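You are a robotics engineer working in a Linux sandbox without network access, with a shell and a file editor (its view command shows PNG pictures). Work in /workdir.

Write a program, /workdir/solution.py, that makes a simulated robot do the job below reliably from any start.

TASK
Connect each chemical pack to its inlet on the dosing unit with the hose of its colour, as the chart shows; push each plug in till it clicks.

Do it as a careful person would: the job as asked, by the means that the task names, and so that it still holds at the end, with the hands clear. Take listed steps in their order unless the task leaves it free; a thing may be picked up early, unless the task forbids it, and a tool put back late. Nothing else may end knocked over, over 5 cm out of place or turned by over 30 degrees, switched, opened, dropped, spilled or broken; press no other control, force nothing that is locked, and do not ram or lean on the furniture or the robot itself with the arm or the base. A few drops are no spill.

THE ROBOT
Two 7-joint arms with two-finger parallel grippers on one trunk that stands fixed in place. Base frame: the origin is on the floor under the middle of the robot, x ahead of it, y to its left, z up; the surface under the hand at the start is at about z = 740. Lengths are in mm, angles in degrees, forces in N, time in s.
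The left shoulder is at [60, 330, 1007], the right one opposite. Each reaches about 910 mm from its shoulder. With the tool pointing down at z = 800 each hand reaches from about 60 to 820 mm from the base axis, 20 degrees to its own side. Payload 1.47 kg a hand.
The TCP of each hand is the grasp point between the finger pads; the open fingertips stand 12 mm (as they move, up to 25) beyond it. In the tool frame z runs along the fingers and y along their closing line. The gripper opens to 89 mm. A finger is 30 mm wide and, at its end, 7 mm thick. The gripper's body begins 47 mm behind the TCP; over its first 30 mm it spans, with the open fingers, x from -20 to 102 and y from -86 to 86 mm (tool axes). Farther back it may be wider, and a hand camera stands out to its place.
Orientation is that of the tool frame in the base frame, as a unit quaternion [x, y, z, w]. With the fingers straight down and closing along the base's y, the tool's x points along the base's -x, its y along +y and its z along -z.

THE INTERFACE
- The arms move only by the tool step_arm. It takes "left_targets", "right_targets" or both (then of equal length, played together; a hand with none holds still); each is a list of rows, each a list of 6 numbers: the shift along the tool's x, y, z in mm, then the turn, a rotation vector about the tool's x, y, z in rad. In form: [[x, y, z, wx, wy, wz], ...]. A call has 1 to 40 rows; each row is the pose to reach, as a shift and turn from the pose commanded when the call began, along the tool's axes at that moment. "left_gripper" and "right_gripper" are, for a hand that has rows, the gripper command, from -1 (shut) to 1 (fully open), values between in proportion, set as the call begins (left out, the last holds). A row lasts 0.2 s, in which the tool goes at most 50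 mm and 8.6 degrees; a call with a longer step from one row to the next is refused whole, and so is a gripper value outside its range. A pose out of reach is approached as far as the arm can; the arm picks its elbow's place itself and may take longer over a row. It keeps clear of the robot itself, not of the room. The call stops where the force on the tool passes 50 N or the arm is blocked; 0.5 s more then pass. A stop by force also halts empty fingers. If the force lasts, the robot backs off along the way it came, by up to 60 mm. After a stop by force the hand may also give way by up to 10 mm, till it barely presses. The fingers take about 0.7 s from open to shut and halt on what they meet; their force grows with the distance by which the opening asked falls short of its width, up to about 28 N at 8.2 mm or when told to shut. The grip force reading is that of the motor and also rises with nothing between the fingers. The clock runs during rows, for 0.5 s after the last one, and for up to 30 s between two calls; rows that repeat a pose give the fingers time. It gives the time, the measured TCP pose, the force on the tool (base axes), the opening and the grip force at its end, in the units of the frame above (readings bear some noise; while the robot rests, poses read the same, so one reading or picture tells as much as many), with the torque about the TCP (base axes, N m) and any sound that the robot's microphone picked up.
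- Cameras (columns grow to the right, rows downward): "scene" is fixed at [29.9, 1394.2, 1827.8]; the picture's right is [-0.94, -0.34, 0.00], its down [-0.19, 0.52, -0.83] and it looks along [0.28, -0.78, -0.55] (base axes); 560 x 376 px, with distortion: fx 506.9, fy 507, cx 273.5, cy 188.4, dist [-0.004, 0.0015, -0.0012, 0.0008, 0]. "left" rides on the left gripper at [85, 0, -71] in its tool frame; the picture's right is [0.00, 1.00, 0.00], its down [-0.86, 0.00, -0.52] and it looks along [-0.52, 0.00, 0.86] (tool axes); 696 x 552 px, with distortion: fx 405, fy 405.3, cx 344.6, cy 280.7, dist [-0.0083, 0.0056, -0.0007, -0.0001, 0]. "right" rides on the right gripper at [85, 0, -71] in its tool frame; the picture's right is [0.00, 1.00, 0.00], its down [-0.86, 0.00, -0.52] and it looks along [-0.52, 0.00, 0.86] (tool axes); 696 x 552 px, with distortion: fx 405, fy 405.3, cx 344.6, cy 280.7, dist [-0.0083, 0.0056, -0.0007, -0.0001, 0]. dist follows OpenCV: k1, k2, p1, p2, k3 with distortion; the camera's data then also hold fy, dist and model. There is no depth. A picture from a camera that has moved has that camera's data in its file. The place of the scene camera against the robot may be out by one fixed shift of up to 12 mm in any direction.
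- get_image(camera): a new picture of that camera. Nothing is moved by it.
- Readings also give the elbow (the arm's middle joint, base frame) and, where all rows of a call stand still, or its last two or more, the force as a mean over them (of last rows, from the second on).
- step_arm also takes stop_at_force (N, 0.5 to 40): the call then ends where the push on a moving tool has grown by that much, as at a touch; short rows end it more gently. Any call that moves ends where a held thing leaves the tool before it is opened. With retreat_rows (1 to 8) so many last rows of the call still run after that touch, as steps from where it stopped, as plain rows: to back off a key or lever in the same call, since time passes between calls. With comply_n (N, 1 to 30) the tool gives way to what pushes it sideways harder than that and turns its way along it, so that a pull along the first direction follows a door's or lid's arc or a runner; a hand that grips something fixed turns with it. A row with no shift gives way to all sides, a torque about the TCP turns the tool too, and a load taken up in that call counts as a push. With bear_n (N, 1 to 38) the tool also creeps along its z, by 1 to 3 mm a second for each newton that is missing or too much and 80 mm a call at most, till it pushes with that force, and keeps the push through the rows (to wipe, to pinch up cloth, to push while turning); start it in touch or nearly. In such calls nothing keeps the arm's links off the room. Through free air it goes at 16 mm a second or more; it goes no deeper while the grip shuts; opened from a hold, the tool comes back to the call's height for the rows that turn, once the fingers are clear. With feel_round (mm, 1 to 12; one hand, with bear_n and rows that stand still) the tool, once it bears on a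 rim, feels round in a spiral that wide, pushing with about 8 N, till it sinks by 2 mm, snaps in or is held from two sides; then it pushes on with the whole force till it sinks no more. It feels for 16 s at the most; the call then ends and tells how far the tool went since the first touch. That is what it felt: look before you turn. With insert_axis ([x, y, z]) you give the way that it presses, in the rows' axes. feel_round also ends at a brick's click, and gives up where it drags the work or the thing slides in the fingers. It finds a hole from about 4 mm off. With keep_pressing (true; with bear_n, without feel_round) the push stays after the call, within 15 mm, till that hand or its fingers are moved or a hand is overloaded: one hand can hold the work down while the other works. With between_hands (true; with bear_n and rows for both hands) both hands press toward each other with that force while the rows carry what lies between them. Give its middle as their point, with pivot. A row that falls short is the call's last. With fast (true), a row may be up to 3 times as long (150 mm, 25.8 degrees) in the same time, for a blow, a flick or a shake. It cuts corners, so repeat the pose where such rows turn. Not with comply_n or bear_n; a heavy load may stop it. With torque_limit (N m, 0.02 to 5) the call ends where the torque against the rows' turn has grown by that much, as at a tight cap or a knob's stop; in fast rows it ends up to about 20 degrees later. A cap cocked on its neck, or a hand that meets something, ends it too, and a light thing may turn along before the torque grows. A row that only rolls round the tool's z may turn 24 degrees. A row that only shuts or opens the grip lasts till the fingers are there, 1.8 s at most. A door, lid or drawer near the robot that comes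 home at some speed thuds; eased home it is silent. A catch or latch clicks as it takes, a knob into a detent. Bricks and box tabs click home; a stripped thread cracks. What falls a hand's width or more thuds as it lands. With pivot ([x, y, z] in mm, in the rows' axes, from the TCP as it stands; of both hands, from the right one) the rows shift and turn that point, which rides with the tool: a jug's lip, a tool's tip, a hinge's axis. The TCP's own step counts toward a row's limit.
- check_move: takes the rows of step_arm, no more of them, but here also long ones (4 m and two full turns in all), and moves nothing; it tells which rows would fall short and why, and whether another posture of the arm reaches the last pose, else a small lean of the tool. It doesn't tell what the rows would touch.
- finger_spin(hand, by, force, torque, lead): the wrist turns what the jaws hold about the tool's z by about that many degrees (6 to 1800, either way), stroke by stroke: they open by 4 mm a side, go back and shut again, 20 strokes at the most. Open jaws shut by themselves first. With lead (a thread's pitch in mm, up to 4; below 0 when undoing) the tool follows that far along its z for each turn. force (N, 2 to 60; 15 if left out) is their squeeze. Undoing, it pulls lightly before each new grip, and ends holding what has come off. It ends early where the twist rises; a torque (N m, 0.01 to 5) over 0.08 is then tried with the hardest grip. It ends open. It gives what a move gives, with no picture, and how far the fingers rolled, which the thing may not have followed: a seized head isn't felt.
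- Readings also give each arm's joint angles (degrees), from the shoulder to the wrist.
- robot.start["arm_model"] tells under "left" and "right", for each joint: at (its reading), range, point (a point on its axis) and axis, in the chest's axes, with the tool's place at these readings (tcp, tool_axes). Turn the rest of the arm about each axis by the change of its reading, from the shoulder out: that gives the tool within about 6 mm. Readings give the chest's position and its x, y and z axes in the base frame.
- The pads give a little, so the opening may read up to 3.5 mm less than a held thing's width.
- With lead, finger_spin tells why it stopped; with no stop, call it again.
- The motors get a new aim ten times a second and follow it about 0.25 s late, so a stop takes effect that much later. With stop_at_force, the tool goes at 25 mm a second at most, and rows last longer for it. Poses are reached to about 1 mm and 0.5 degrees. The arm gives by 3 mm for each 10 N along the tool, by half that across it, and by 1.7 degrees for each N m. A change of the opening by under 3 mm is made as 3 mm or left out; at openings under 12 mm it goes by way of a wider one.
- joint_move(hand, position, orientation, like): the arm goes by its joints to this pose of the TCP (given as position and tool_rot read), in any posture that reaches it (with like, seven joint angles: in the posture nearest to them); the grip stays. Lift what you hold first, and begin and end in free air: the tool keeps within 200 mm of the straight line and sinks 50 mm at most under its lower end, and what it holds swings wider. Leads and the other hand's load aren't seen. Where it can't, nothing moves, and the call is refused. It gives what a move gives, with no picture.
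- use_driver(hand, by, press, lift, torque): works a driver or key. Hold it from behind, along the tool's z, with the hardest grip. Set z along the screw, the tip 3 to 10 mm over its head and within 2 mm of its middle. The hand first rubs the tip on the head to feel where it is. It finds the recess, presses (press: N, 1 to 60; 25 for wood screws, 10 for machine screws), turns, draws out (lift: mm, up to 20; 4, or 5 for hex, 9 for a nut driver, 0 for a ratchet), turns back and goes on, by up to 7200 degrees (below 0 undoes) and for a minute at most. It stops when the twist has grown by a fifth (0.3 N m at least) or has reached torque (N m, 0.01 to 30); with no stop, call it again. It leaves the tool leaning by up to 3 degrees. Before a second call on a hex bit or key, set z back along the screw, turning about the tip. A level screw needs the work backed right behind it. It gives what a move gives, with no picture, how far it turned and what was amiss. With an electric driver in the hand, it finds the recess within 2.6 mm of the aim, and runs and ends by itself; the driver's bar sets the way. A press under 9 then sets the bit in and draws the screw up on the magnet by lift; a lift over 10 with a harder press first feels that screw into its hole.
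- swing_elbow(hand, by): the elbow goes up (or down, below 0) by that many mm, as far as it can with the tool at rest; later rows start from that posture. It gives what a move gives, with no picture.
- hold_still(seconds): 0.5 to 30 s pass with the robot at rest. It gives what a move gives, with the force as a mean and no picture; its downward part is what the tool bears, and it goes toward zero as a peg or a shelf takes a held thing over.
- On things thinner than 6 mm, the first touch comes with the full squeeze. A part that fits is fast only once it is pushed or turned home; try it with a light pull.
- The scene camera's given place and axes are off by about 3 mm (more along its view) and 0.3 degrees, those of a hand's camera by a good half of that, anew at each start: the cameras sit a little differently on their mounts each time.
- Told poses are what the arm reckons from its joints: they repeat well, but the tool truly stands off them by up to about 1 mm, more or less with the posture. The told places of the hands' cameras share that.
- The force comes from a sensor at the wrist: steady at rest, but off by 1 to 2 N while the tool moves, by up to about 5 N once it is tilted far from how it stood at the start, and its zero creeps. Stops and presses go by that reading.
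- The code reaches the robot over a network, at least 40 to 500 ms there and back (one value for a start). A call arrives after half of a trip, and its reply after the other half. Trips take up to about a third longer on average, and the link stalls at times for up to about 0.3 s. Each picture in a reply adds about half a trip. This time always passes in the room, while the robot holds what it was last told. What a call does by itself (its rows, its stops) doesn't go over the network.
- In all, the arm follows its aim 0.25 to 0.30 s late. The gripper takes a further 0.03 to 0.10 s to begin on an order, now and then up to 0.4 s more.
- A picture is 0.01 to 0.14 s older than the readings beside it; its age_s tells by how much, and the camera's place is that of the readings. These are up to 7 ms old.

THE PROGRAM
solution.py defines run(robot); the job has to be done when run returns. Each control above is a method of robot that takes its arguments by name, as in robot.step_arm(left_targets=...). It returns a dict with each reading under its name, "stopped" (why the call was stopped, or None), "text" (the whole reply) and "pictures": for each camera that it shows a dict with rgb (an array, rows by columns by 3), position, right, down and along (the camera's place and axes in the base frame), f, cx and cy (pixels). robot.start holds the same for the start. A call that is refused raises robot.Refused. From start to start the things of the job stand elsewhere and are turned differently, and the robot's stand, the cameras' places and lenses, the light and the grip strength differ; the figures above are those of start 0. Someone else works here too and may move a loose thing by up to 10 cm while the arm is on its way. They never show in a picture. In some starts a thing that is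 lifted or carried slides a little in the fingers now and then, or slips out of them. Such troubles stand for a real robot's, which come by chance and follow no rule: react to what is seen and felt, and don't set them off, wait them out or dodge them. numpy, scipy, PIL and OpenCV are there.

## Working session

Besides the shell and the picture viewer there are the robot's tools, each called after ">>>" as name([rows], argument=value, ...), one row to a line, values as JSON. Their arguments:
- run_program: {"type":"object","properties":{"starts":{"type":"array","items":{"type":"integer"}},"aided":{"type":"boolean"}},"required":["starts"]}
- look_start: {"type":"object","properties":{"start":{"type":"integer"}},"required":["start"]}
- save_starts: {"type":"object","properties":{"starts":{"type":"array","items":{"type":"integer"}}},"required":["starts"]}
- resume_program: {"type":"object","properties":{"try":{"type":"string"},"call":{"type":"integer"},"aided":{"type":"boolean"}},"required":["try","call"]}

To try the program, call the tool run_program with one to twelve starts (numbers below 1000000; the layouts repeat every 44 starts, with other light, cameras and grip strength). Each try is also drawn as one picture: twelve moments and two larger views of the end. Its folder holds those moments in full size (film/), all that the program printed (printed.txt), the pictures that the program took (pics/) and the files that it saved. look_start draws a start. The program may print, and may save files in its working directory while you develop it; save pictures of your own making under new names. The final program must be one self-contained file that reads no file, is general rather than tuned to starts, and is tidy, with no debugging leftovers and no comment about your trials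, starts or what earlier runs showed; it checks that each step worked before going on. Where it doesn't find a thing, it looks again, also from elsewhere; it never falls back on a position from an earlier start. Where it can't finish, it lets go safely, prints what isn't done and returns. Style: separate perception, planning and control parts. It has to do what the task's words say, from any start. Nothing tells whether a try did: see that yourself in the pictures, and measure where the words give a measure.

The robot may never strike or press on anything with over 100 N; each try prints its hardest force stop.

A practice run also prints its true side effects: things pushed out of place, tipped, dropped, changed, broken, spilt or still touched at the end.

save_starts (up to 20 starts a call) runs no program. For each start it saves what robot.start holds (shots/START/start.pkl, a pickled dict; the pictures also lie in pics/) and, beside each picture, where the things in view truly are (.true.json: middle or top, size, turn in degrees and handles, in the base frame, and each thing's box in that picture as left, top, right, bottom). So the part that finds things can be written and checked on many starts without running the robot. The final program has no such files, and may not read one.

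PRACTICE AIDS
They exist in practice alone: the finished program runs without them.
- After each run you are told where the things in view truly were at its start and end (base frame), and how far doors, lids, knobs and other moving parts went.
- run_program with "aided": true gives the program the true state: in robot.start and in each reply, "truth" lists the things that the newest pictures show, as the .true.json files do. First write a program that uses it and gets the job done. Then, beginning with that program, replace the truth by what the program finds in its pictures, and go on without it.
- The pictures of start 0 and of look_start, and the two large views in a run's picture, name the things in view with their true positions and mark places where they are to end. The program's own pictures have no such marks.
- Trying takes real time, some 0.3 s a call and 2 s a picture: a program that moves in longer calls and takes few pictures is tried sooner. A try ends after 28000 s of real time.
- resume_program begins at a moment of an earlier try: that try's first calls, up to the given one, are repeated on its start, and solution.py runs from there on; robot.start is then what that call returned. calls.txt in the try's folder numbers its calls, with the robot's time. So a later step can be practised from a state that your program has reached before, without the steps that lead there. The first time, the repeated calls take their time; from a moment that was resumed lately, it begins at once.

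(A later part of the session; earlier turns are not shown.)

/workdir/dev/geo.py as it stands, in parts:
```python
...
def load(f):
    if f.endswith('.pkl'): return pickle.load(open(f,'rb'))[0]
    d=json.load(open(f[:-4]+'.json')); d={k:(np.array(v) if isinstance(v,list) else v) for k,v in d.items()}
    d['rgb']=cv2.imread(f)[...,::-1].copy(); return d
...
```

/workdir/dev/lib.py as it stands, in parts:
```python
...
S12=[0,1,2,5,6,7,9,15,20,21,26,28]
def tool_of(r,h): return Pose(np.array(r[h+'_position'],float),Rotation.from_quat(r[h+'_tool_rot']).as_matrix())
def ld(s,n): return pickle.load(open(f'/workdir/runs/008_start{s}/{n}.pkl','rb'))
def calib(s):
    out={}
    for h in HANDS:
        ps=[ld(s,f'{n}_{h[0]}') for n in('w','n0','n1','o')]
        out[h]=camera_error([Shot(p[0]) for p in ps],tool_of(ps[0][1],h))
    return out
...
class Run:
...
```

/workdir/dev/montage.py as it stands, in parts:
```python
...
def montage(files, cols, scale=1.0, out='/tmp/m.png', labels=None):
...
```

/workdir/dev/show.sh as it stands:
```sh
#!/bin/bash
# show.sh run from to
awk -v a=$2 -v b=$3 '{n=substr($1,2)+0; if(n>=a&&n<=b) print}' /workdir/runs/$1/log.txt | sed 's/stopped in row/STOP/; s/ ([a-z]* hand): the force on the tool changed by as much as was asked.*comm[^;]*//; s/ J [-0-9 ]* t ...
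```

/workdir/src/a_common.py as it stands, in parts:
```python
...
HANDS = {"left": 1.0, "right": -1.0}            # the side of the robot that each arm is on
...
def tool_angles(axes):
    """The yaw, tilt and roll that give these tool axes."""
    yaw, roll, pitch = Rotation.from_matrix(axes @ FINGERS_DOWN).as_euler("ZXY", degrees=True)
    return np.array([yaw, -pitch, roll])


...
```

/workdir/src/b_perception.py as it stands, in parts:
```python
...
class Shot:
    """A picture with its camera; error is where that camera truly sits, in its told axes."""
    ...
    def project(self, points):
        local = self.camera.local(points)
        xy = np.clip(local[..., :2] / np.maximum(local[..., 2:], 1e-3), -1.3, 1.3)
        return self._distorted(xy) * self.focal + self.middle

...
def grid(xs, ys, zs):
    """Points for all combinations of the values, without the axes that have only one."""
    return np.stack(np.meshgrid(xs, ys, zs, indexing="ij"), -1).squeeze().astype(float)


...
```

```bash
cd /workdir; ls runs/009_start6 | head -30; ls runs/009_start6/film; cat dev/truth.py; grep -v '  \. ' runs/009_start6/log.txt | cut -c1-170 | head -120
```

```text
calls.txt
film
film.png
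log.txt
p002.png
p003.png
p005.png
p006.png
p008.png
p009.png
p011.png
p012.png
p016.png
p018.png
p021.png
p023.png
p024.png
p027.png
p029.png
p045.png
p046.png
p049.png
p051.png
p062.png
p070.png
p090.png
p091.png
p094.png
p096.png
p1000.png
00_0s.png
01_44s.png
02_101s.png
03_223s.png
04_353s.png
05_547s.png
06_764s.png
07_945s.png
08_1169s.png
09_1607s.png
10_1981s.png
11_2321s.png
import json,glob,numpy as np
OFF={'des':315,'det':205,'san':-205,'rin':-315}
def things(s):
    T={}
    for f in glob.glob(f'/workdir/shots/{s}/**/*.true.json',recursive=True):
        d=json.load(open(f))
        if isinstance(d,dict): d=[v for v in d.values() if isinstance(v,list) and v and isinstance(v[0],dict)][0]
        for t in d:
            if 'centre' in t: T[(t['name'],tuple(t['centre']))]=t
    return list(T.values())
def station(s):
    pk=[t for t in things(s) if 'pack' in t['name']]
    if not pk: return None
    return pk[0]['centre'][0]-75, pk[0]['centre'][1]-OFF[pk[0]['name'][:3]]
def plugs(s): return [(t['name'].split()[0],np.array(t['centre'],float)) for t in things(s) if 'plug' in t['name']]
#6 < camera_error P(-1.1 0.7 -2.9|0.1 0.0 0.0)
#6 < camera_error P(0.5 0.3 0.1|0.1 0.0 0.0)
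#6 < find_packs {red:[509.3 264.6 790.1], yellow:[509.3 374.3 790.2], green:[509.9 -145.3 790.0], blue:[509.0 -255.3 790.6]}
#21 < read_chart {red:1, yellow:2, green:3, blue:0}
#24 < look_over Scene(r:330,245/95 g:449,289/98 b:298,348/87 b:268,-233/-93 y:486,-194/-88 y:403,381/91 g:394,-285/-98 r:379,-334/-85)
#24 < choose (Grasp(shift left P(445.6 288.8 769.0|97.7 -0.3 -10.0) c11.1), green, Plug(green P(449.1 289.2 749.0|97.6 0.3 -0.1) q1.00))
#29 fit table (27, 29) Plug(green P(449.5 289.6 748.2|98.2 -0.4 -0.7) q0.93) delta P(0.2 -0.2 -0.8|0.2 -0.1 -0.7)
#29 < inspect (Plug(green P(449.5 289.6 748.2|98.2 -0.4 -0.7) q1.00), Grasp(shift left P(445.9 288.9 769.0|98.1 0.4 -10.0) c11.4))
#29 > shift_plug (Plug(green P(449.5 289.6 748.2|98.2 -0.4 -0.7) q1.00), Grasp(shift left P(445.9 288.9 769.0|98.1 0.4 -10.0) c11.4), green-inlet@[510.2 149.9 789.0])
#29 < free_place P(370.6 265.6 749.0|98.2 0.0 0.0)
#35 < descend 0.00
#40 < descend 0.00
#46 < look_over Scene(r:329,245/95 g:368,265/101 b:298,348/87 b:269,-233/-93 y:486,-194/-87 y:403,381/91 g:396,-307/-102 r:379,-334/-85)
#46 < choose (Grasp(plug left P(370.5 253.2 770.3|100.7 24.7 0.0) c0.0), green, Plug(green P(368.2 265.3 749.0|100.7 -0.7 -0.3) q1.00))
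#51 fit table (49, 51) Plug(green P(369.1 265.5 747.9|100.9 0.2 1.2) q0.89) delta P(0.3 -0.1 -1.1|0.1 0.5 1.2)
#51 < inspect (Plug(green P(369.1 265.5 747.9|100.9 0.2 1.2) q1.00), Grasp(plug left P(371.4 253.7 770.1|100.9 23.8 0.0) c0.0))
#51 > connect (Plug(green P(369.1 265.5 747.9|100.9 0.2 1.2) q1.00), Grasp(plug left P(371.4 253.7 770.1|100.9 23.8 0.0) c0.0), green-inlet@[510.2 149.9 789.0])
#57 < descend 1.08
#62 fit hand (62) Plug(green P(422.3 150.3 782.9|-0.3 2.5 0.0) q0.61) delta P(0.2 0.1 0.6|-0.3 2.4 -0.1)
#62 hole 62 [-0.0 -0.2 0.2]
#62 < sight P(-1.7 0.0 25.3|-0.0 -26.8 0.0)
#62 > insert (left, P(-1.7 0.0 25.3|-0.0 -26.8 0.0), green-inlet@[510.2 149.7 789.3])
#68 < insert False
#70 fit hand (70) Plug(green P(422.4 149.9 783.8|-1.1 1.4 -0.4) q0.57) delta P(0.2 0.0 0.4|-0.8 1.5 -0.2)
#70 hole 70 [-0.0 -0.3 0.1]
#70 < sight P(-2.1 0.0 25.0|-0.0 -28.3 0.0)
#70 > insert (left, P(-2.1 0.0 25.0|-0.0 -28.3 0.0), green-inlet@[510.2 149.4 789.3])
#85 < press_home True
#87 < insert True
#91 < look_over Scene(r:330,245/95 b:298,348/87 b:269,-233/-93 y:486,-193/-88 y:403,381/91 r:379,-334/-85 g:413,-333/-78)
#91 < choose (Grasp(plug right P(377.9 -321.6 770.4|-85.2 24.1 0.0) c0.3), red, Plug(red P(378.9 -333.7 749.0|-85.2 -0.1 0.2) q0.86))
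#96 fit table (94, 96) Plug(red P(379.7 -333.1 748.7|-85.1 0.1 -0.5) q0.90) delta P(0.1 0.0 -0.3|-0.2 0.2 -0.5)
#96 < inspect (Plug(red P(379.7 -333.1 748.7|-85.1 0.1 -0.5) q0.92), Grasp(plug right P(378.6 -321.1 770.1|-85.1 23.9 0.0) c0.3))
#96 > connect (Plug(red P(379.7 -333.1 748.7|-85.1 0.1 -0.5) q0.92), Grasp(plug right P(378.6 -321.1 770.1|-85.1 23.9 0.0) c0.3), red-inlet@[509.8 29.6 789.2])
#102 < descend 0.00
#107 fit hand (107) Plug(red P(421.5 30.0 782.9|0.2 -2.8 -0.0) q0.66) delta P(-0.5 -0.2 -0.3|-0.1 -3.0 -0.0)
#107 hole 107 [0.0 0.6 0.8]
#107 < sight P(-1.7 -0.0 25.0|-0.0 -20.9 0.0)
#107 > insert (right, P(-1.7 -0.0 25.0|-0.0 -20.9 0.0), red-inlet@[509.8 30.2 790.0])
#113 < insert False
#115 fit hand (115) Plug(red P(421.4 29.6 783.5|-0.0 -2.3 -0.2) q0.66) delta P(-0.1 -0.1 0.1|-0.1 -2.6 -0.0)
#115 hole 115 [-0.0 -0.1 0.1]
#115 < sight P(-1.6 -0.0 24.8|-0.0 -18.3 0.0)
#115 > insert (right, P(-1.6 -0.0 24.8|-0.0 -18.3 0.0), red-inlet@[509.8 30.1 790.1])
#115 TROUBLE the red plug has slid in the fingers
#118 < descend 0.00
#124 < look_over Scene(b:293,348/68 r:368,-56/-58 b:271,-223/-86 y:486,-193/-88 y:403,381/91 r:391,466/56 g:412,-332/-77)
#124 < choose (Grasp(plug right P(408.9 -320.5 770.4|-77.4 24.0 0.0) c0.0), green, Plug(green P(411.6 -332.3 749.0|-77.4 -0.0 -0.0) q0.86))
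#129 fit table (127, 129) Plug(green P(412.2 -331.3 749.5|-76.9 0.4 -3.4) q0.89) delta P(-0.1 -0.1 0.5|0.4 0.7 -3.2)
#129 < inspect (Plug(green P(412.2 -331.3 749.5|-76.9 0.4 -3.4) q0.92), Grasp(plug right P(409.5 -319.7 771.0|-76.9 23.6 0.0) c0.0))
#129 > connect (Plug(green P(412.2 -331.3 749.5|-76.9 0.4 -3.4) q0.92), Grasp(plug right P(409.5 -319.7 771.0|-76.9 23.6 0.0) c0.0), green-pack@[509.7 -145.1 790.2])
#132 < descend 0.00
#136 fit hand (136) Plug(green P(421.3 -145.0 785.7|-0.6 0.7 -0.3) q0.60) delta P(-0.1 -0.0 0.9|-0.9 0.7 -0.2)
#136 hole 136 [0.0 0.3 -0.1]
#136 < sight P(-2.8 -0.0 24.2|-0.0 -24.5 0.0)
#136 > insert (right, P(-2.8 -0.0 24.2|-0.0 -24.5 0.0), green-pack@[509.7 -144.8 790.1])
#142 < insert False
#144 fit hand (144) Plug(green P(421.5 -144.5 784.2|-0.8 0.0 -0.1) q0.65) delta P(-0.3 -0.1 0.2|-0.6 0.2 -0.3)
#144 hole 144 [-0.0 -0.3 0.0]
#144 < sight P(-2.6 -0.0 23.9|-0.0 -24.7 0.0)
#144 > insert (right, P(-2.6 -0.0 23.9|-0.0 -24.7 0.0), green-pack@[509.7 -145.1 790.1])
#163 < press_home True
#165 < insert True
#169 < look_over Scene(b:293,348/69 b:271,-222/-81 r:323,-57/-58 y:486,-193/-88 y:403,381/91 r:398,470/54)
#169 < choose (Grasp(plug left P(403.5 368.7 770.4|91.0 24.2 0.0) c0.0), yellow, Plug(yellow P(403.3 380.9 749.0|91.0 -0.2 0.1) q0.92))
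#174 fit table (172, 174) Plug(yellow P(404.1 381.2 747.8|90.7 0.4 1.2) q0.92) delta P(0.4 -0.1 -1.3|-0.4 0.6 1.2)
#174 < inspect (Plug(yellow P(404.1 381.2 747.8|90.7 0.4 1.2) q0.92), Grasp(plug left P(404.3 369.2 770.1|90.7 23.6 0.0) c0.0))
#174 > connect (Plug(yellow P(404.1 381.2 747.8|90.7 0.4 1.2) q0.92), Grasp(plug left P(404.3 369.2 770.1|90.7 23.6 0.0) c0.0), yellow-pack@[509.7 374.6 790.8])
#180 < descend 0.00
#184 fit hand (184) Plug(yellow P(421.5 374.6 785.4|0.3 -0.5 -0.2) q0.66) delta P(0.1 0.3 0.3|0.1 -0.6 -0.1)
#184 hole 184 [0.0 0.5 -1.4]
#184 < sight P(-2.2 0.0 24.8|-0.0 -23.8 0.0)
#184 > insert (left, P(-2.2 0.0 24.8|-0.0 -23.8 0.0), yellow-pack@[509.7 375.1 789.4])
#198 < press_home True
#200 < insert True
#201 > unwind (right)
#205 < look_over Scene(b:293,348/69 r:323,-57/-57 y:449,-85/-58 b:271,-222/-81 r:398,470/54)
#205 < choose (Grasp(plug left P(390.7 460.6 770.5|54.3 23.6 0.0) c0.0), red, Plug(red P(397.6 470.3 749.0|54.3 0.4 -0.4) q0.88))
#210 fit table (208, 210) Plug(red P(398.3 470.8 748.1|54.3 0.8 -0.2) q0.88) delta P(0.3 0.0 -0.9|-0.2 1.1 -0.3)
#210 < inspect (Plug(red P(398.3 470.8 748.1|54.3 0.8 -0.2) q0.89), Grasp(plug left P(391.5 461.3 770.0|54.3 23.2 0.0) c0.0))
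#210 > connect (Plug(red P(398.3 470.8 748.1|54.3 0.8 -0.2) q0.89), Grasp(plug left P(391.5 461.3 770.0|54.3 23.2 0.0) c0.0), red-pack@[509.5 264.9 789.4])
#215 < descend 0.00
#219 fit hand (219) Plug(red P(422.2 266.2 784.0|-0.2 -1.5 0.3) q0.65) delta P(0.3 0.1 0.4|-0.4 -1.4 -0.1)
#219 hole 219 [-0.0 -0.1 0.2]
#219 < sight P(-2.2 0.0 25.0|-0.0 -22.8 0.0)
#219 > insert (left, P(-2.2 0.0 25.0|-0.0 -22.8 0.0), red-pack@[509.5 264.8 789.6])
#225 < insert False
#227 fit hand (227) Plug(red P(421.6 265.3 783.0|-0.1 -0.2 -0.0) q0.69) delta P(-0.1 0.3 -0.6|-0.5 -0.2 -0.1)
#227 hole 227 [0.0 0.1 -0.3]
#227 < sight P(-1.9 0.0 25.5|-0.0 -22.6 0.0)
#227 > insert (left, P(-1.9 0.0 25.5|-0.0 -22.6 0.0), red-pack@[509.5 264.9 789.2])
#243 < press_home False
#245 < insert True
#245 > press_again (red-pack@[509.5 264.9 789.2])
#247 fit socket (247) Plug(red P(491.1 264.9 789.2|-0.3 0.1 1.2) q0.53) delta P(-4.4 -0.0 0.0|-0.3 0.1 1.2)
#247 fit socket (247) Plug(red P(491.0 264.9 789.3|-0.3 0.1 1.2) q0.53) delta P(0.5 -0.0 0.0|-0.3 0.1 1.2)
#247 < check_socket (left, Plug(red P(491.1 264.9 789.2|-0.3 0.1 1.2) q0.53))
#251 < descend 0.00
#262 < press_home True
#268 < look_over Scene(b:292,351/74 r:325,-67/-42 b:271,-222/-80 y:449,-85/-58)
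#268 < choose (Grasp(plug left P(288.8 339.1 770.4|73.8 24.2 0.0) c0.3), blue, Plug(blue P(292.2 350.7 749.0|73.8 -0.2 -0.1) q1.00))
#273 fit table (271, 273) Plug(blue P(292.8 350.7 747.3|73.9 0.5 1.7) q0.90) delta P(0.6 -0.2 -1.7|0.1 0.7 1.6)
#273 < inspect (Plug(blue P(292.8 350.7 747.3|73.9 0.5 1.7) q0.90), Grasp(plug left P(289.5 339.3 770.1|73.9 23.5 0.0) c0.3))
#273 > connect (Plug(blue P(292.8 350.7 747.3|73.9 0.5 1.7) q0.90), Grasp(plug left P(289.5 339.3 770.1|73.9 23.5 0.0) c0.3), blue-inlet@[509.8 -30.5 789.2])
#279 < descend 0.00
#284 fit hand (284) Plug(blue P(422.4 -30.4 784.2|-0.2 0.9 -0.2) q0.62) delta P(0.1 0.0 0.6|-0.1 0.9 0.0)
#284 hole 284 [0.0 0.4 -0.2]
#284 < sight P(-2.3 0.0 25.0|-0.0 -24.7 0.0)
#284 > insert (left, P(-2.3 0.0 25.0|-0.0 -24.7 0.0), blue-inlet@[509.8 -30.0 789.0])
#290 < insert False
#292 fit hand (292) Plug(blue P(421.9 -30.1 784.0|-0.3 0.6 0.1) q0.61) delta P(-0.1 0.1 0.2|-0.2 0.6 0.0)
#292 hole 292 [-0.0 -0.0 0.1]
#292 < sight P(-2.3 0.0 24.8|-0.0 -25.3 0.0)
#292 > insert (left, P(-2.3 0.0 24.8|-0.0 -25.3 0.0), blue-inlet@[509.8 -30.1 789.1])
#311 < press_home False
#313 < insert True
#313 > press_again (blue-inlet@[509.8 -30.1 789.1])
#316 fit socket (316) Plug(blue P(491.7 -30.0 789.1|-0.1 -1.0 0.2) q0.88) delta P(-4.1 0.0 0.0|-0.1 -1.0 0.2)
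#316 fit socket (316) Plug(blue P(491.7 -30.0 789.1|-0.1 -1.0 0.2) q0.88) delta P(0.8 0.0 0.0|-0.1 -1.0 0.2)
#316 < check_socket (right, Plug(blue P(491.7 -30.0 789.1|-0.1 -1.0 0.2) q0.88))
```

```bash
cd /workdir; cat dev/montage.py; ls shots/0 shots/0/pics; python3 - <<'E'
import json
d=json.load(open('/workdir/shots/5/pics/000_scene.true.json'))
print(json.dumps(d)[:2500])
E
```

```text
import sys, cv2, numpy as np
def montage(files, cols, scale=1.0, out='/tmp/m.png', labels=None):
    ims=[]
    for i,f in enumerate(files):
        im=cv2.imread(f) if isinstance(f,str) else f.copy()
        if scale!=1: im=cv2.resize(im,None,fx=scale,fy=scale,interpolation=cv2.INTER_AREA if scale<1 else cv2.INTER_CUBIC)
        l=labels[i] if labels else (f[-28:] if isinstance(f,str) else str(i))
        cv2.putText(im,str(l),(4,14),cv2.FONT_HERSHEY_SIMPLEX,0.45,(255,0,255),1)
        ims.append(im)
    h=max(i.shape[0] for i in ims); w=max(i.shape[1] for i in ims)
    rows=(len(ims)+cols-1)//cols
    M=np.zeros((rows*h,cols*w,3),np.uint8)
    for k,im in enumerate(ims):
        M[k//cols*h:k//cols*h+im.shape[0],k%cols*w:k%cols*w+im.shape[1]]=im
    cv2.imwrite(out,M)
if __name__=='__main__':
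    montage(sys.argv[4:],int(sys.argv[2]),float(sys.argv[3]),sys.argv[1])
shots/0:
pics
start.pkl

shots/0/pics:
000_left.json
000_left.png
000_left.true.json
000_right.json
000_right.png
000_right.true.json
000_scene.json
000_scene.png
000_scene.true.json
{"time_s": 0.0, "things": [{"name": "red hose", "centre": [368.0, -62.0, 746.0], "corners": [[366.0, -331.0, 749.0], [366.0, -331.0, 749.0], [406.0, 202.0, 749.0], [406.0, 202.0, 749.0]], "top_z": 750.0, "box": [256, 157, 321, 264]}, {"name": "red hose plug", "centre": [412.0, 224.0, 749.0], "size": [18.0, 18.0, 50.0], "yaw": 166.0, "tilt": 90, "foot_top_z": [736.0, 761.0], "box": [244, 262, 258, 278]}, {"name": "red hose plug", "centre": [366.0, -354.0, 749.0], "size": [18.0, 18.0, 50.0], "yaw": -1.0, "tilt": 90, "foot_top_z": [736.0, 761.0], "box": [319, 150, 325, 158]}, {"name": "blue hose", "centre": [273.0, 45.0, 744.0], "corners": [[257.0, 315.0, 749.0], [291.0, -224.0, 749.0], [291.0, -224.0, 749.0], [257.0, 315.0, 749.0]], "top_z": 749.0, "box": [300, 178, 336, 320]}, {"name": "blue hose plug", "centre": [256.0, 338.0, 749.0], "size": [18.0, 18.0, 50.0], "yaw": 155.0, "tilt": 90, "foot_top_z": [740.0, 758.0], "box": [293, 320, 304, 343]}, {"name": "blue hose plug", "centre": [292.0, -247.0, 749.0], "size": [18.0, 18.0, 50.0], "yaw": 41.0, "tilt": 90, "foot_top_z": [740.0, 758.0], "box": [333, 169, 339, 179]}, {"name": "green hose", "centre": [430.0, 82.0, 744.0], "corners": [[421.0, -188.0, 749.0], [421.0, -188.0, 749.0], [440.0, 352.0, 749.0], [440.0, 352.0, 749.0]], "top_z": 749.0, "box": [217, 176, 296, 310]}, {"name": "green hose plug", "centre": [440.0, 375.0, 749.0], "size": [18.0, 18.0, 50.0], "yaw": 121.0, "tilt": 90, "foot_top_z": [740.0, 758.0], "box": [206, 309, 219, 330]}, {"name": "green hose plug",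 "centre": [420.0, -211.0, 749.0], "size": [18.0, 18.0, 50.0], "yaw": 62.0, "tilt": 90, "foot_top_z": [740.0, 758.0], "box": [293, 168, 301, 177]}, {"name": "yellow hose", "centre": [326.0, 32.0, 744.0], "corners": [[187.0, -177.0, 710.0], [187.0, -177.0, 710.0], [376.0, 284.0, 748.0], [376.0, 284.0, 748.0]], "top_z": 750.0, "box": [255, 198, 363, 293]}, {"name": "yellow hose plug", "centre": [375.0, 307.0, 749.0], "size": [18.0, 18.0, 50.0], "yaw": 4.0, "tilt": 92, "foot_top_z": [740.0, 759.0], "box": [246, 292, 257, 312]}, {"name": "yellow hose plug", "centre": [175.0, -192.0, 696.0], "size": [18.0, 18.0, 50.0], "yaw": 134.0, "tilt": 54, "foot_top_z": [673.0, 719.0], "box": [361, 200, 370, 206]}, {"name": "sanitiser pack", "centre": [585.0, -195.0, 825.0], "size": [95.0, 150.0, 170.0], "yaw": -90.0, "tilt": 0, "foot_top_z": [740.0, 910.0], "box": [222, 115, 275, 177]}, {"name": "detergent pack", "centre": [585.0, 215.0, 825.0], "size": [95
```

View /workdir/runs/009_start6/film.png

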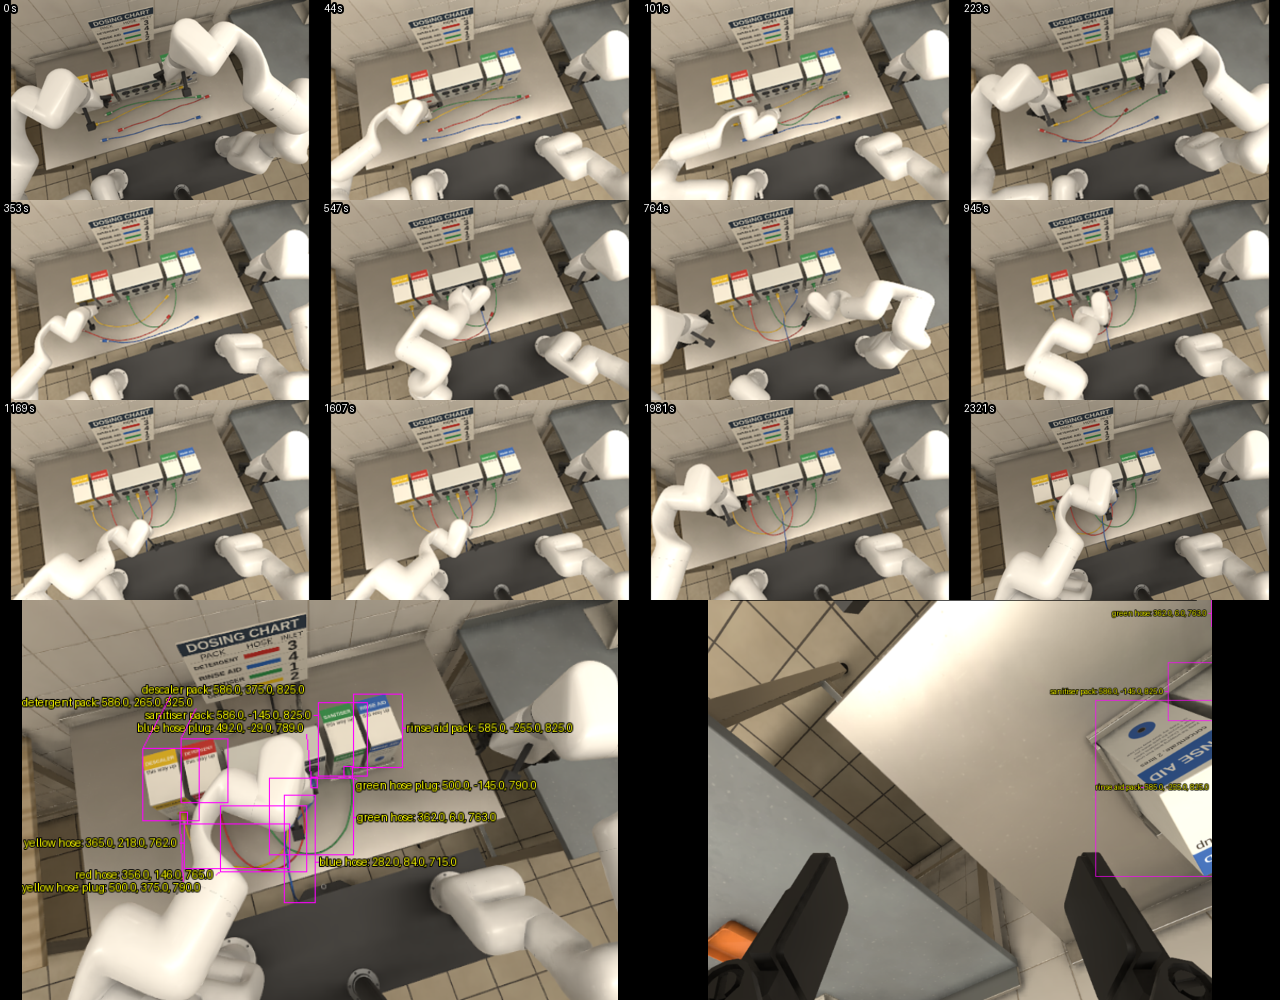

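```bash
cd /workdir; dev/show.sh 009_start6 290 335 170; python3 - <<'E'
exec(open('/workdir/dev/lib.py').read())
montage([f'/workdir/runs/008_start{s}/film/'+sorted(__import__('os').listdir(f'/workdir/runs/008_start{s}/film'))[0] for s in S12],4,0.6,'/tmp/m.png',labels=[str(s) for s in S12])
E
```

```text
#290    . l 4 P(453.4 -29.7 810.7|-0.1 24.7 0.1) F [-0.3 -1.1 1.0] o17.8 t527/585  
#290 < insert False
#291    . l 6 P(409.5 -30.2 805.5|-0.1 24.7 0.1) F [-0.3 -0.9 1.1] o17.8 t529/588  
#292 fit hand (292) Plug(blue P(421.9 -30.1 784.0|-0.3 0.6 0.1) q0.61) delta P(-0.1 0.1 0.2|-0.2 0.6 0.0)
#292 hole 292 [-0.0 -0.0 0.1]
#292 < sight P(-2.3 0.0 24.8|-0.0 -25.3 0.0)
#292 > insert (left, P(-2.3 0.0 24.8|-0.0 -25.3 0.0), blue-inlet@[509.8 -30.1 789.1])
#293    . l 8 P(466.2 -29.6 810.0|0.0 24.8 -0.5) F [-0.8 -1.2 0.8] o17.8 t532/594  
#294    . l 1 P(466.1 -30.4 810.7|0.2 25.5 0.3) F [-0.6 -1.3 0.7] o17.8 t533/595  
#295    . l 1 P(466.2 -30.0 810.8|-0.3 25.4 -0.2) F [-0.6 -0.9 0.6] o17.8 t534/597  
#296    . l 9 P(473.4 -30.4 809.7|0.2 24.8 0.1) F [-2.1 -0.8 0.3] o17.8 t536/600 STOP 9
#297    . l 2 P(480.1 -28.9 812.0|-1.7 21.4 0.1) F [-1.9 -1.3 0.1] o17.8 t547/616 STOP 2 (left hand): it sank and bears again, or is held from two sides; the commanded po
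#298    . l 2 P(480.1 -29.0 812.0|-1.8 21.4 0.2) F [-5.3 0.8 2.0] o17.8 t548/617  
#299    . l 2 P(480.1 -29.0 812.1|-1.8 21.3 0.2) F [-9.4 1.7 3.5] o17.8 t549/618  
#300    . l 2 P(480.2 -29.0 812.2|-1.9 21.1 0.5) F [-12.5 2.0 3.3] o17.8 t551/620  
#301    . l 2 P(480.3 -29.0 812.3|-2.1 20.9 0.5) F [-15.5 1.8 3.0] o17.8 t552/621  
#302    . l 2 P(480.4 -29.0 812.4|-2.1 20.6 0.6) F [-19.1 2.4 4.3] o17.8 t553/622  
#303    . l 2 P(480.6 -29.0 812.5|-2.2 20.4 0.6) F [-22.0 2.2 4.0] o17.8 t554/623  
#304    . l 2 P(480.7 -29.0 813.0|-2.4 20.2 0.8) F [-24.9 2.5 3.7] o17.8 t556/625  
#305    . l 2 P(480.9 -29.1 813.0|-2.5 19.9 0.8) F [-28.8 3.4 5.3] o17.8 t557/626  
#306    . l 2 P(481.1 -29.1 813.1|-2.7 19.7 0.8) F [-31.9 3.6 4.9] o17.8 t558/628  
#307    . l 2 P(481.2 -29.1 813.2|-2.8 19.6 0.8) F [-33.4 1.8 3.3] o17.8 t559/629  
#308    . l 2 P(481.1 -28.8 813.0|-2.7 19.9 0.4) F [-16.5 -4.9 -5.1] o17.8 t560/631  
#309    . l 2 P(481.0 -28.8 812.8|-2.7 20.3 0.3) F [-11.5 -4.8 -5.5] o17.8 t562/632  
#310    . l 2 P(480.8 -29.0 812.6|-2.4 20.6 0.3) F [-9.6 -3.3 -3.1] o17.8 t563/634  
#311    . l 2 P(480.7 -29.0 812.5|-2.3 20.9 0.2) F [-6.7 -3.2 -2.8] o17.8 t564/635  
#311 < press_home False
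#312    . l 3 P(480.7 -29.0 812.5|-2.2 21.0 0.2) F [-0.2 -1.2 0.9] o27.8 t566/637  
#313    . l 5 P(462.6 -26.5 870.9|-1.8 21.4 0.1) F [-0.1 -1.1 0.8] o27.8 t568/639  
#313 < insert True
#313 > press_again (blue-inlet@[509.8 -30.1 789.1])
#314    . l 15 P(329.6 419.3 1100.8|39.9 0.1 -0.1) F [-0.2 -1.1 0.5] o27.8 t572/641  
#315    . r 13 P(454.1 -31.8 880.2|-0.0 24.1 -0.1) F [-0.3 0.5 -0.6] o27.8 t576/644  
#316 fit socket (316) Plug(blue P(491.7 -30.0 789.1|-0.1 -1.0 0.2) q0.88) delta P(-4.1 0.0 0.0|-0.1 -1.0 0.2)
#316 fit socket (316) Plug(blue P(491.7 -30.0 789.1|-0.1 -1.0 0.2) q0.88) delta P(0.8 0.0 0.0|-0.1 -1.0 0.2)
#316 < check_socket (right, Plug(blue P(491.7 -30.0 789.1|-0.1 -1.0 0.2) q0.88))
#317    . r 1 P(476.7 -29.0 870.6|-0.0 25.0 0.0) F [-0.1 0.5 -0.4] o27.8 t579/646  
#318    . r 1 P(477.4 -30.2 870.5|-0.1 25.0 0.0) F [-0.3 0.5 -0.3] o27.8 t580/647  
#319    . r 1 P(477.4 -30.1 870.5|-0.0 25.0 0.0) F [-0.2 0.5 -0.4] o27.8 t581/648  
#320    . r 1 P(478.1 -30.4 869.2|-0.0 25.0 -0.1) F [-0.9 0.6 -0.6] o27.8 t582/648  
#321    . r 11 P(478.0 -29.9 868.6|-0.0 25.0 0.0) F [-0.8 0.0 -0.3] o27.8 t583/649 STOP 2
#321 < descend 58.31
#321 TROUBLE the fingers came down on something
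#322    . r 3 P(478.0 -29.8 868.6|-0.0 25.0 0.0) F [-1.0 -0.3 -0.2] o27.8 t585/650  
#323    . r 6 P(452.6 -29.8 922.9|-0.0 25.0 0.0) F [-0.1 0.5 -0.5] o27.8 t587/651  
#324    . r 3 P(452.3 -29.7 1029.7|-0.0 25.0 0.0) F [-0.2 0.5 -0.8] o27.8 t588/652  
#324 > press_again (blue-inlet@[509.8 -30.1 789.1])
#325    . r 5 P(453.7 -30.6 880.8|-0.4 24.0 0.1) F [-0.2 0.5 -0.4] o27.8 t590/653  
#326 fit socket (326) Plug(blue P(492.1 -29.7 789.1|-0.0 -1.0 -0.1) q0.88) delta P(-3.8 0.4 0.0|0.0 -1.0 -0.1)
#326 fit socket (326) Plug(blue P(492.0 -29.7 789.1|-0.0 -1.0 -0.1) q0.88) delta P(1.2 0.4 0.0|0.0 -1.0 -0.1)
#326 < check_socket (right, Plug(blue P(492.1 -29.7 789.1|-0.0 -1.0 -0.1) q0.88))
#327    . r 1 P(478.2 -28.8 870.1|0.1 25.0 -0.1) F [-0.8 0.3 -0.9] o27.8 t592/655  
#328    . r 1 P(477.7 -30.0 871.2|-0.0 25.0 -0.1) F [-0.2 0.6 -0.5] o24.8 t592/655  
#329    . r 1 P(478.1 -30.0 870.1|0.0 25.0 0.2) F [-2.0 1.2 0.0] o24.8 t594/656  
#330    . r 1 P(478.1 -30.1 870.1|0.2 25.0 0.3) F [-2.4 1.6 0.0] o24.4 t595/656  
#331    . r 11 P(477.8 -29.8 867.9|0.0 25.0 0.2) F [-0.9 0.3 -0.8] o24.8 t596/657 STOP 3
#331 < descend 57.60
#331 TROUBLE the fingers came down on something
#332    . r 3 P(478.0 -28.9 868.7|0.1 24.8 0.3) F [-2.6 1.3 -0.6] o27.8 t597/658  
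#333    . r 5 P(453.1 -29.5 923.0|-0.1 25.0 0.0) F [-0.2 0.7 -0.4] o27.8 t599/659  
#334    . r 3 P(453.0 -29.2 1029.9|-0.1 25.0 0.0) F [-0.1 0.6 -0.2] o27.8 t601/660  
#334 > press_again (blue-inlet@[509.8 -30.1 789.1])
#335    . r 5 P(453.5 -30.4 880.7|-0.2 24.3 -0.1) F [-0.2 0.3 -0.5] o27.8 t603/661  
```

```bash
cd /workdir; cat > /tmp/a.py <<'E'
exec(open('/workdir/dev/lib.py').read())
ims=[]
for s in S12:
    F,c=pickle.load(open(f'runs/008_start{s}/Fc.pkl','rb'))[:2]
    err=calib(s)
    xs=np.arange(F+10,F-340,-1.0); ys=np.arange(c+520,c-520,-1.0)
    P=grid(xs,ys,[744.0]); out=np.zeros(P.shape,np.float32)
    for h in HANDS:
        sh=Shot(ld(s,'o_'+h[0])[0],err[h]); uv=sh.project(P).astype(np.float32)
        im=cv2.remap(np.ascontiguousarray(sh.rgb[...,::-1]),uv[...,0],uv[...,1],cv2.INTER_LINEAR)
        m=(HANDS[h]*(P[...,1]-c)>=0)
        out[m]=im[m]
    ims.append(out.astype(np.uint8))
montage(ims,2,0.75,'/tmp/m.png',labels=[str(s) for s in S12])
E
python3 /tmp/a.py
```

```text
(no output)
```

View /tmp/m.png

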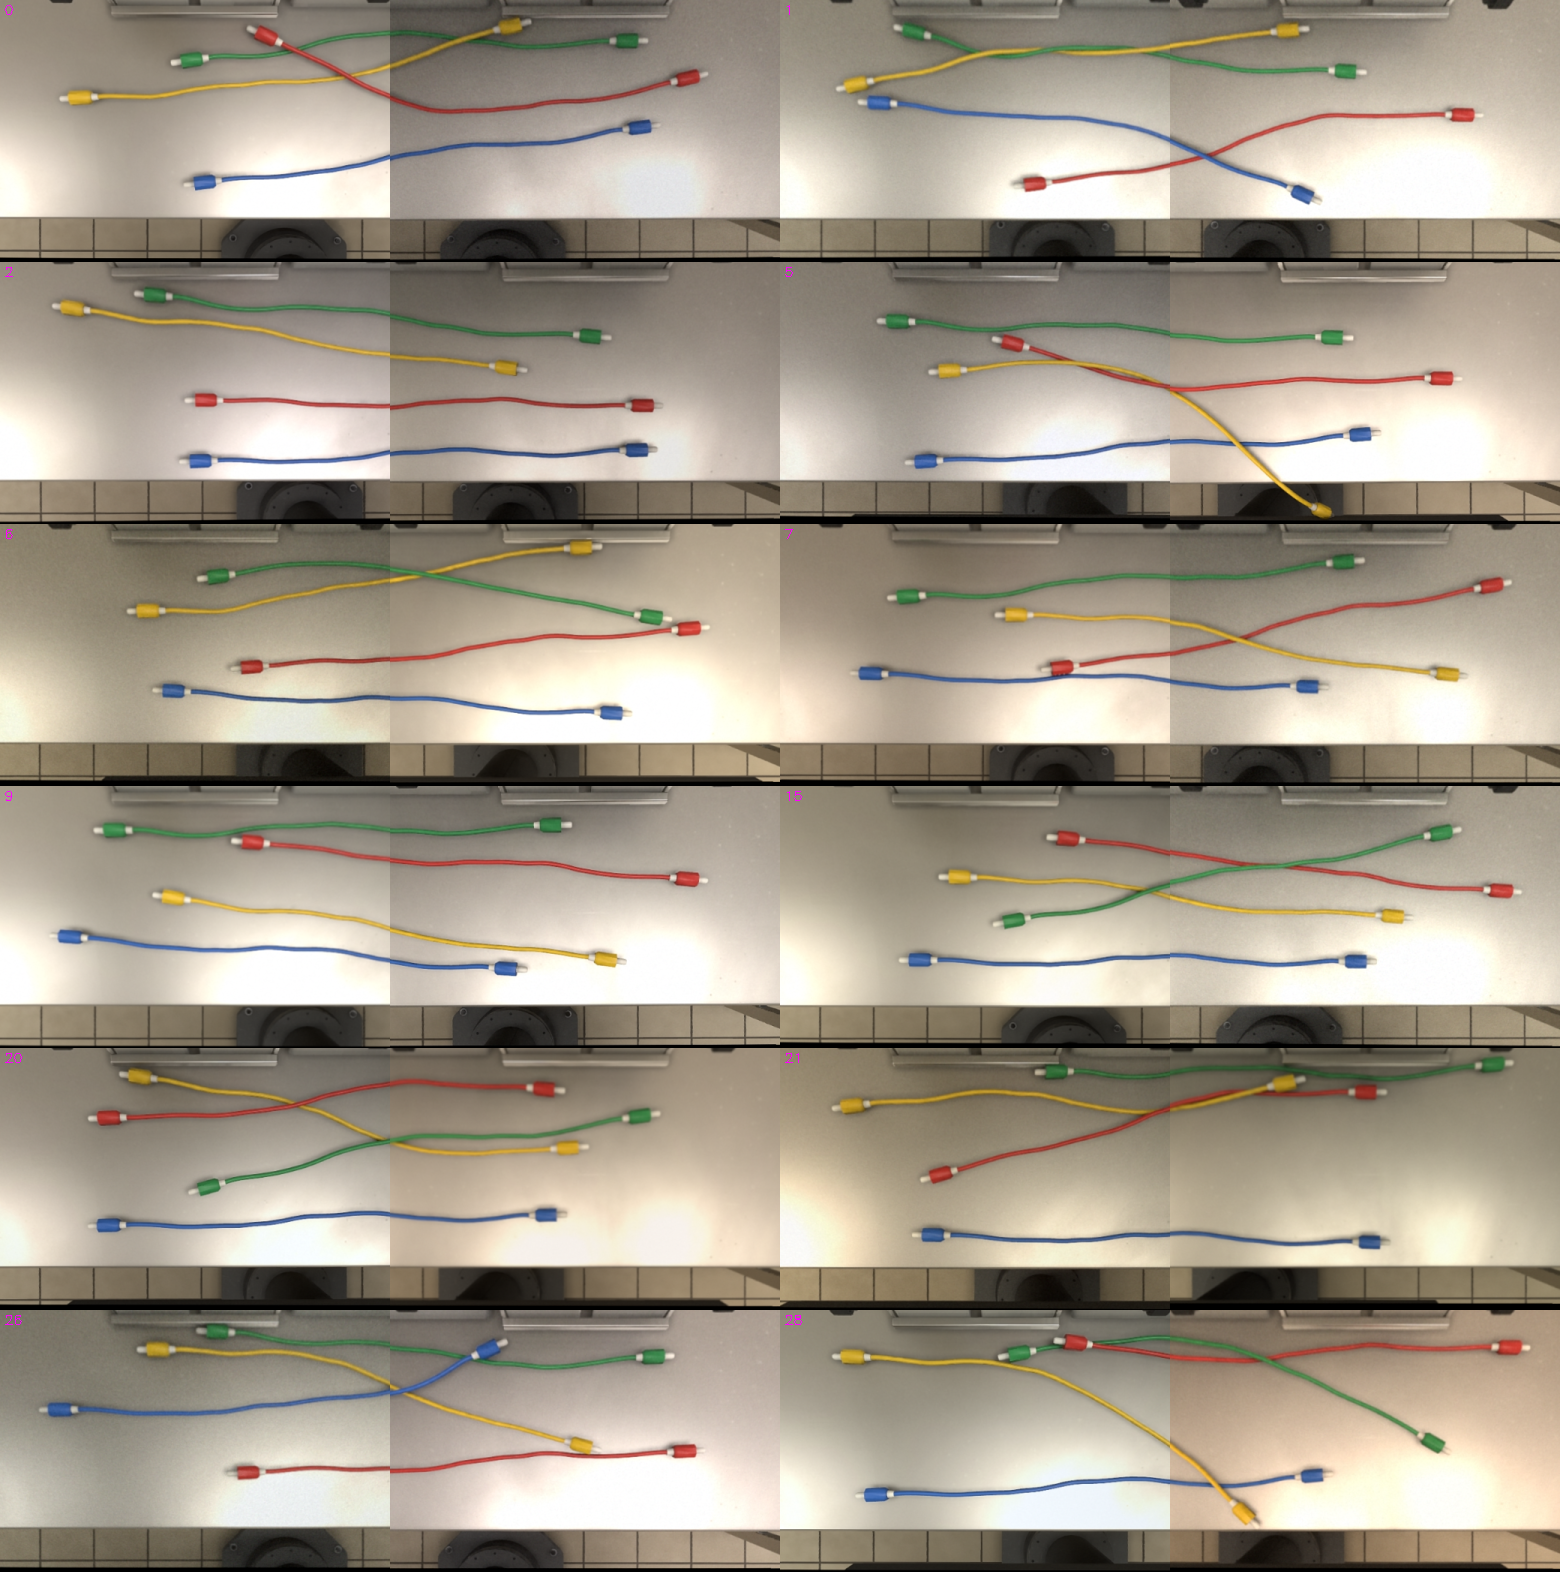

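```bash
cd /workdir; cat > /tmp/a.py <<'E'
exec(open('/workdir/dev/lib.py').read())
for name,rng in (('009_start6',range(187,200)),('009_start6',range(251,264)),('009_start6',range(296,312))):
    r=Run(name)
    for n in rng:
        c,a,rep=r.R[n]
        if c!='step_arm': continue
        h='left' if 'left_targets' in a else 'right'
        T=tool_of(rep,h)
        print(n,np.round(T.p,1),np.round(tool_angles(T.R),1),'F',rep[h+'_wrist_force'],'T',rep[h+'_ft_torque'],rep.get('heard') or '', 'S' if rep['stopped'] else '')
    print()
print(r.R[296][2]['text'][:900])
print(r.R[297][2]['text'][:700])
E
python3 /tmp/a.py; grep -c . runs/009_start9/log.txt; grep -n "press_home\|< insert" runs/009_start9/log.txt | cut -c1-80 | head -30
```

```text
187 [475.8 375.1 811.1] [-0.3 23.7  0.1] F [3.1, -1.4, -0.3] T [0.07, 0.02, 0.04]  S
188 [475.8 374.7 811.1] [ 0.4 23.5  0. ] F [-2.8, -0.9, 1.3] T [0.15, 0.07, 0.11]  
189 [477.8 374.7 811. ] [ 0.4 23.5  0. ] F [-3.9, -0.3, 2.0] T [0.12, 0.13, 0.1]  
190 [478.4 374.5 811.2] [ 0.4 23.5  0. ] F [-7.4, 0.5, 2.8] T [0.14, 0.13, 0.13]  
191 [479.4 374.6 811.5] [ 0.4 23.1  0. ] F [-10.7, 0.3, 2.0] T [0.12, 0.26, 0.12]  
192 [480.2 374.6 811.6] [ 0.4 22.8  0. ] F [-14.6, 0.2, 3.3] T [0.14, 0.29, 0.13]  
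193 [481.6 374.2 811.8] [ 0.4 22.7  0. ] F [-15.9, 0.5, 1.6] T [0.14, 0.35, 0.14]  
194 [485.8 374.6 811.5] [ 0.2 22.8 -0.2] F [-9.9, -1.0, -0.2] T [0.13, 0.28, 0.07] snap 
195 [485.7 374.7 811.4] [ 0.2 23.2 -0.2] F [-4.2, -2.0, -1.5] T [0.11, 0.24, 0.05]  
196 [485.7 374.6 811.3] [ 0.2 23.3 -0. ] F [-2.3, -2.1, -3.1] T [0.1, 0.24, 0.05]  
197 [485.6 374.6 811.3] [ 0.2 23.4 -0. ] F [-3.3, -2.0, -1.1] T [0.12, 0.2, 0.07]  
198 [485.6 374.6 811.2] [ 0.2 23.5 -0. ] F [-0.2, -1.7, -2.4] T [0.11, 0.21, 0.07]  
199 [485.2 374.6 812.3] [ 0.2 23.5 -0. ] F [-0.1, -1.0, 0.8] T [0.13, 0.03, 0.07]  

251 [477.2 264.9 811.2] [ 0.1 24.1 -0.1] F [-0.4, -1.0, 0.8] T [0.13, 0.0, 0.08]  
252 [477.1 264.9 811.1] [ 0.1 24.2 -0. ] F [-0.9, -0.9, 2.9] T [0.14, -0.01, 0.09]  
253 [477.2 264.9 811.2] [-0. 24.  0.] F [-5.2, -0.6, 3.5] T [0.15, 0.0, 0.1]  
254 [477.3 264.8 811.2] [ 0.1 23.8  0.1] F [-10.0, 0.9, 5.5] T [0.18, 0.03, 0.17]  
255 [477.6 264.7 811.4] [ 0.1 23.5  0.1] F [-13.5, 1.0, 5.2] T [0.19, 0.15, 0.16]  
256 [478.2 264.6 811.2] [ 0.1 23.3  0.1] F [-17.4, 1.3, 6.6] T [0.19, 0.23, 0.17]  
257 [478.8 264.6 811.2] [ 0.  23.   0.1] F [-21.0, 1.7, 6.6] T [0.17, 0.3, 0.16]  
258 [483.  264.5 810.9] [-0.1 22.8  0. ] F [-14.6, -0.5, 1.5] T [0.14, 0.39, 0.08] snap 
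259 [482.9 264.5 810.9] [-0.  23.1 -0.1] F [-6.5, -1.3, -1.4] T [0.13, 0.34, 0.06]  
260 [482.8 264.5 810.8] [-0.1 23.3 -0.1] F [-4.9, -1.7, -0.3] T [0.11, 0.29, 0.03]  
261 [482.7 264.6 810.6] [-0.1 23.5 -0.1] F [-3.9, -2.1, 1.1] T [0.08, 0.2, 0.02]  
262 [482.7 264.7 810.6] [-0.2 23.5 -0.2] F [-3.8, -1.0, 1.4] T [0.14, 0.16, 0.07]  
263 [483.9 265.4 811.6] [-0.3 24.1 -0.4] F [-0.2, -1.1, 0.9] T [0.14, 0.04, 0.09]  

296 [473.4 -30.4 809.7] [ 0.2 24.8  0.1] F [-2.1, -0.8, 0.3] T [0.15, 0.08, 0.11]  S
297 [480.1 -28.9 812. ] [-1.7 21.4  0.1] F [-1.9, -1.3, 0.1] T [0.11, 0.02, 0.11]  S
298 [480.1 -29.  812. ] [-1.8 21.4  0.2] F [-5.3, 0.8, 2.0] T [0.14, 0.02, 0.16]  
299 [480.1 -29.  812.1] [-1.8 21.3  0.2] F [-9.4, 1.7, 3.5] T [0.18, 0.03, 0.21]  
300 [480.2 -29.  812.2] [-1.9 21.1  0.5] F [-12.5, 2.0, 3.3] T [0.18, 0.12, 0.22]  
301 [480.3 -29.  812.3] [-2.1 20.9  0.5] F [-15.5, 1.8, 3.0] T [0.2, 0.17, 0.22]  
302 [480.4 -29.  812.4] [-2.1 20.6  0.6] F [-19.1, 2.4, 4.3] T [0.2, 0.24, 0.22]  
303 [480.6 -29.  812.5] [-2.2 20.4  0.6] F [-22.0, 2.2, 4.0] T [0.2, 0.33, 0.23]  
304 [480.7 -29.  813. ] [-2.4 20.2  0.8] F [-24.9, 2.5, 3.7] T [0.19, 0.4, 0.23]  
305 [480.9 -29.1 813. ] [-2.5 19.9  0.8] F [-28.8, 3.4, 5.3] T [0.22, 0.46, 0.24]  
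306 [481.1 -29.1 813.1] [-2.7 19.7  0.8] F [-31.9, 3.6, 4.9] T [0.22, 0.53, 0.25]  
307 [481.2 -29.1 813.2] [-2.8 19.6  0.8] F [-33.4, 1.8, 3.3] T [0.19, 0.56, 0.23]  
308 [481.1 -28.8 813. ] [-2.7 19.9  0.4] F [-16.5, -4.9, -5.1] T [0.09, 0.52, 0.06]  
309 [481.  -28.8 812.8] [-2.7 20.3  0.3] F [-11.5, -4.8, -5.5] T [0.08, 0.44, 0.03]  
310 [480.8 -29.  812.6] [-2.4 20.6  0.3] F [-9.6, -3.3, -3.1] T [0.12, 0.33, 0.06]  
311 [480.7 -29.  812.5] [-2.3 20.9  0.2] F [-6.7, -3.2, -2.8] T [0.11, 0.26, 0.06]  

t: 536.3
left_position: [473.4, -30.4, 809.7]
left_tool_rot: [-0.002, 0.977, 0.001, 0.215]
left_wrist_force: [-2.1, -0.8, 0.3]
left_ft_torque: [0.15, 0.08, 0.11]
left_opening: 17.8
left_grasp_force: 28.0
left_joint angles: [58.1, 21.1, -15.1, 124.7, -35.9, 20.8, -102.7]
left_elbow: [152.1, 207.9, 1261.9]
right_position: [331.8, -418.9, 1100.2]
right_tool_rot: [0.34, 0.94, 0.0, 0.001]
right_wrist_force: [-0.1, 0.3, -0.1]
right_ft_torque: [-0.03, 0.0, 0.0]
right_opening: 88.8
right_grasp_force: 0.2
right_joint angles: [28.3, -44.7, -28.3, 126.4, -19.6, 94.3, -134.5]
right_elbow: [-81.0, -434.0, 1248.1]
left joints allow a turn about the tool's z of: [80.0, -350.0]
chest position: [0.0, -0.0, 1007.0]
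chest axes: [[1.0, 0.0, 0.0], [0.0, 1.0, 0.0], [0.0, 0.0, 1.0]]
stopped in row 9 (left hand): the force on the tool changed by as much as was asked; the commanded pose now lies on the row's lin
t: 546.9
left_position: [480.1, -28.9, 812.0]
left_tool_rot: [0.015, 0.982, -0.002, 0.186]
left_wrist_force: [-1.9, -1.3, 0.1]
left_mean force: [-7.79, -1.54, 1.68]
left_ft_torque: [0.11, 0.02, 0.11]
left_opening: 17.8
left_grasp_force: 27.7
left_joint angles: [51.6, 21.1, -9.3, 123.1, -29.3, 22.5, -112.5]
left_elbow: [162.0, 215.1, 1262.0]
right_position: [331.8, -418.9, 1100.2]
right_tool_rot: [0.34, 0.94, 0.0, 0.001]
right_wrist_force: [0.0, 0.4, 0.0]
right_mean force: [-0.1, 0.41, -0.12]
right_ft_torque: [-0.05, 0.01, 0.0]
right_opening: 88.8
right_grasp_force: 0.0
right_joint angles: [28.3, -44.7, -28.3, 126.4, -19.6, 94.3, -134.5]
right_elbow: [-81.0, -434.0, 1248.1]
left joints allow 
1040
104:#90 < insert False
124:#106 < press_home True
127:#108 < insert True
190:#157 < insert False
215:#178 < press_home False
218:#180 < insert True
240:#197 < press_home True
277:#226 < insert False
299:#244 < press_home True
302:#246 < insert True
337:#273 < insert False
363:#295 < press_home False
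366:#297 < insert True
390:#316 < press_home True
449:#364 < insert False
470:#381 < press_home True
473:#383 < insert True
503:#406 < insert False
523:#422 < press_home True
526:#424 < insert True
```

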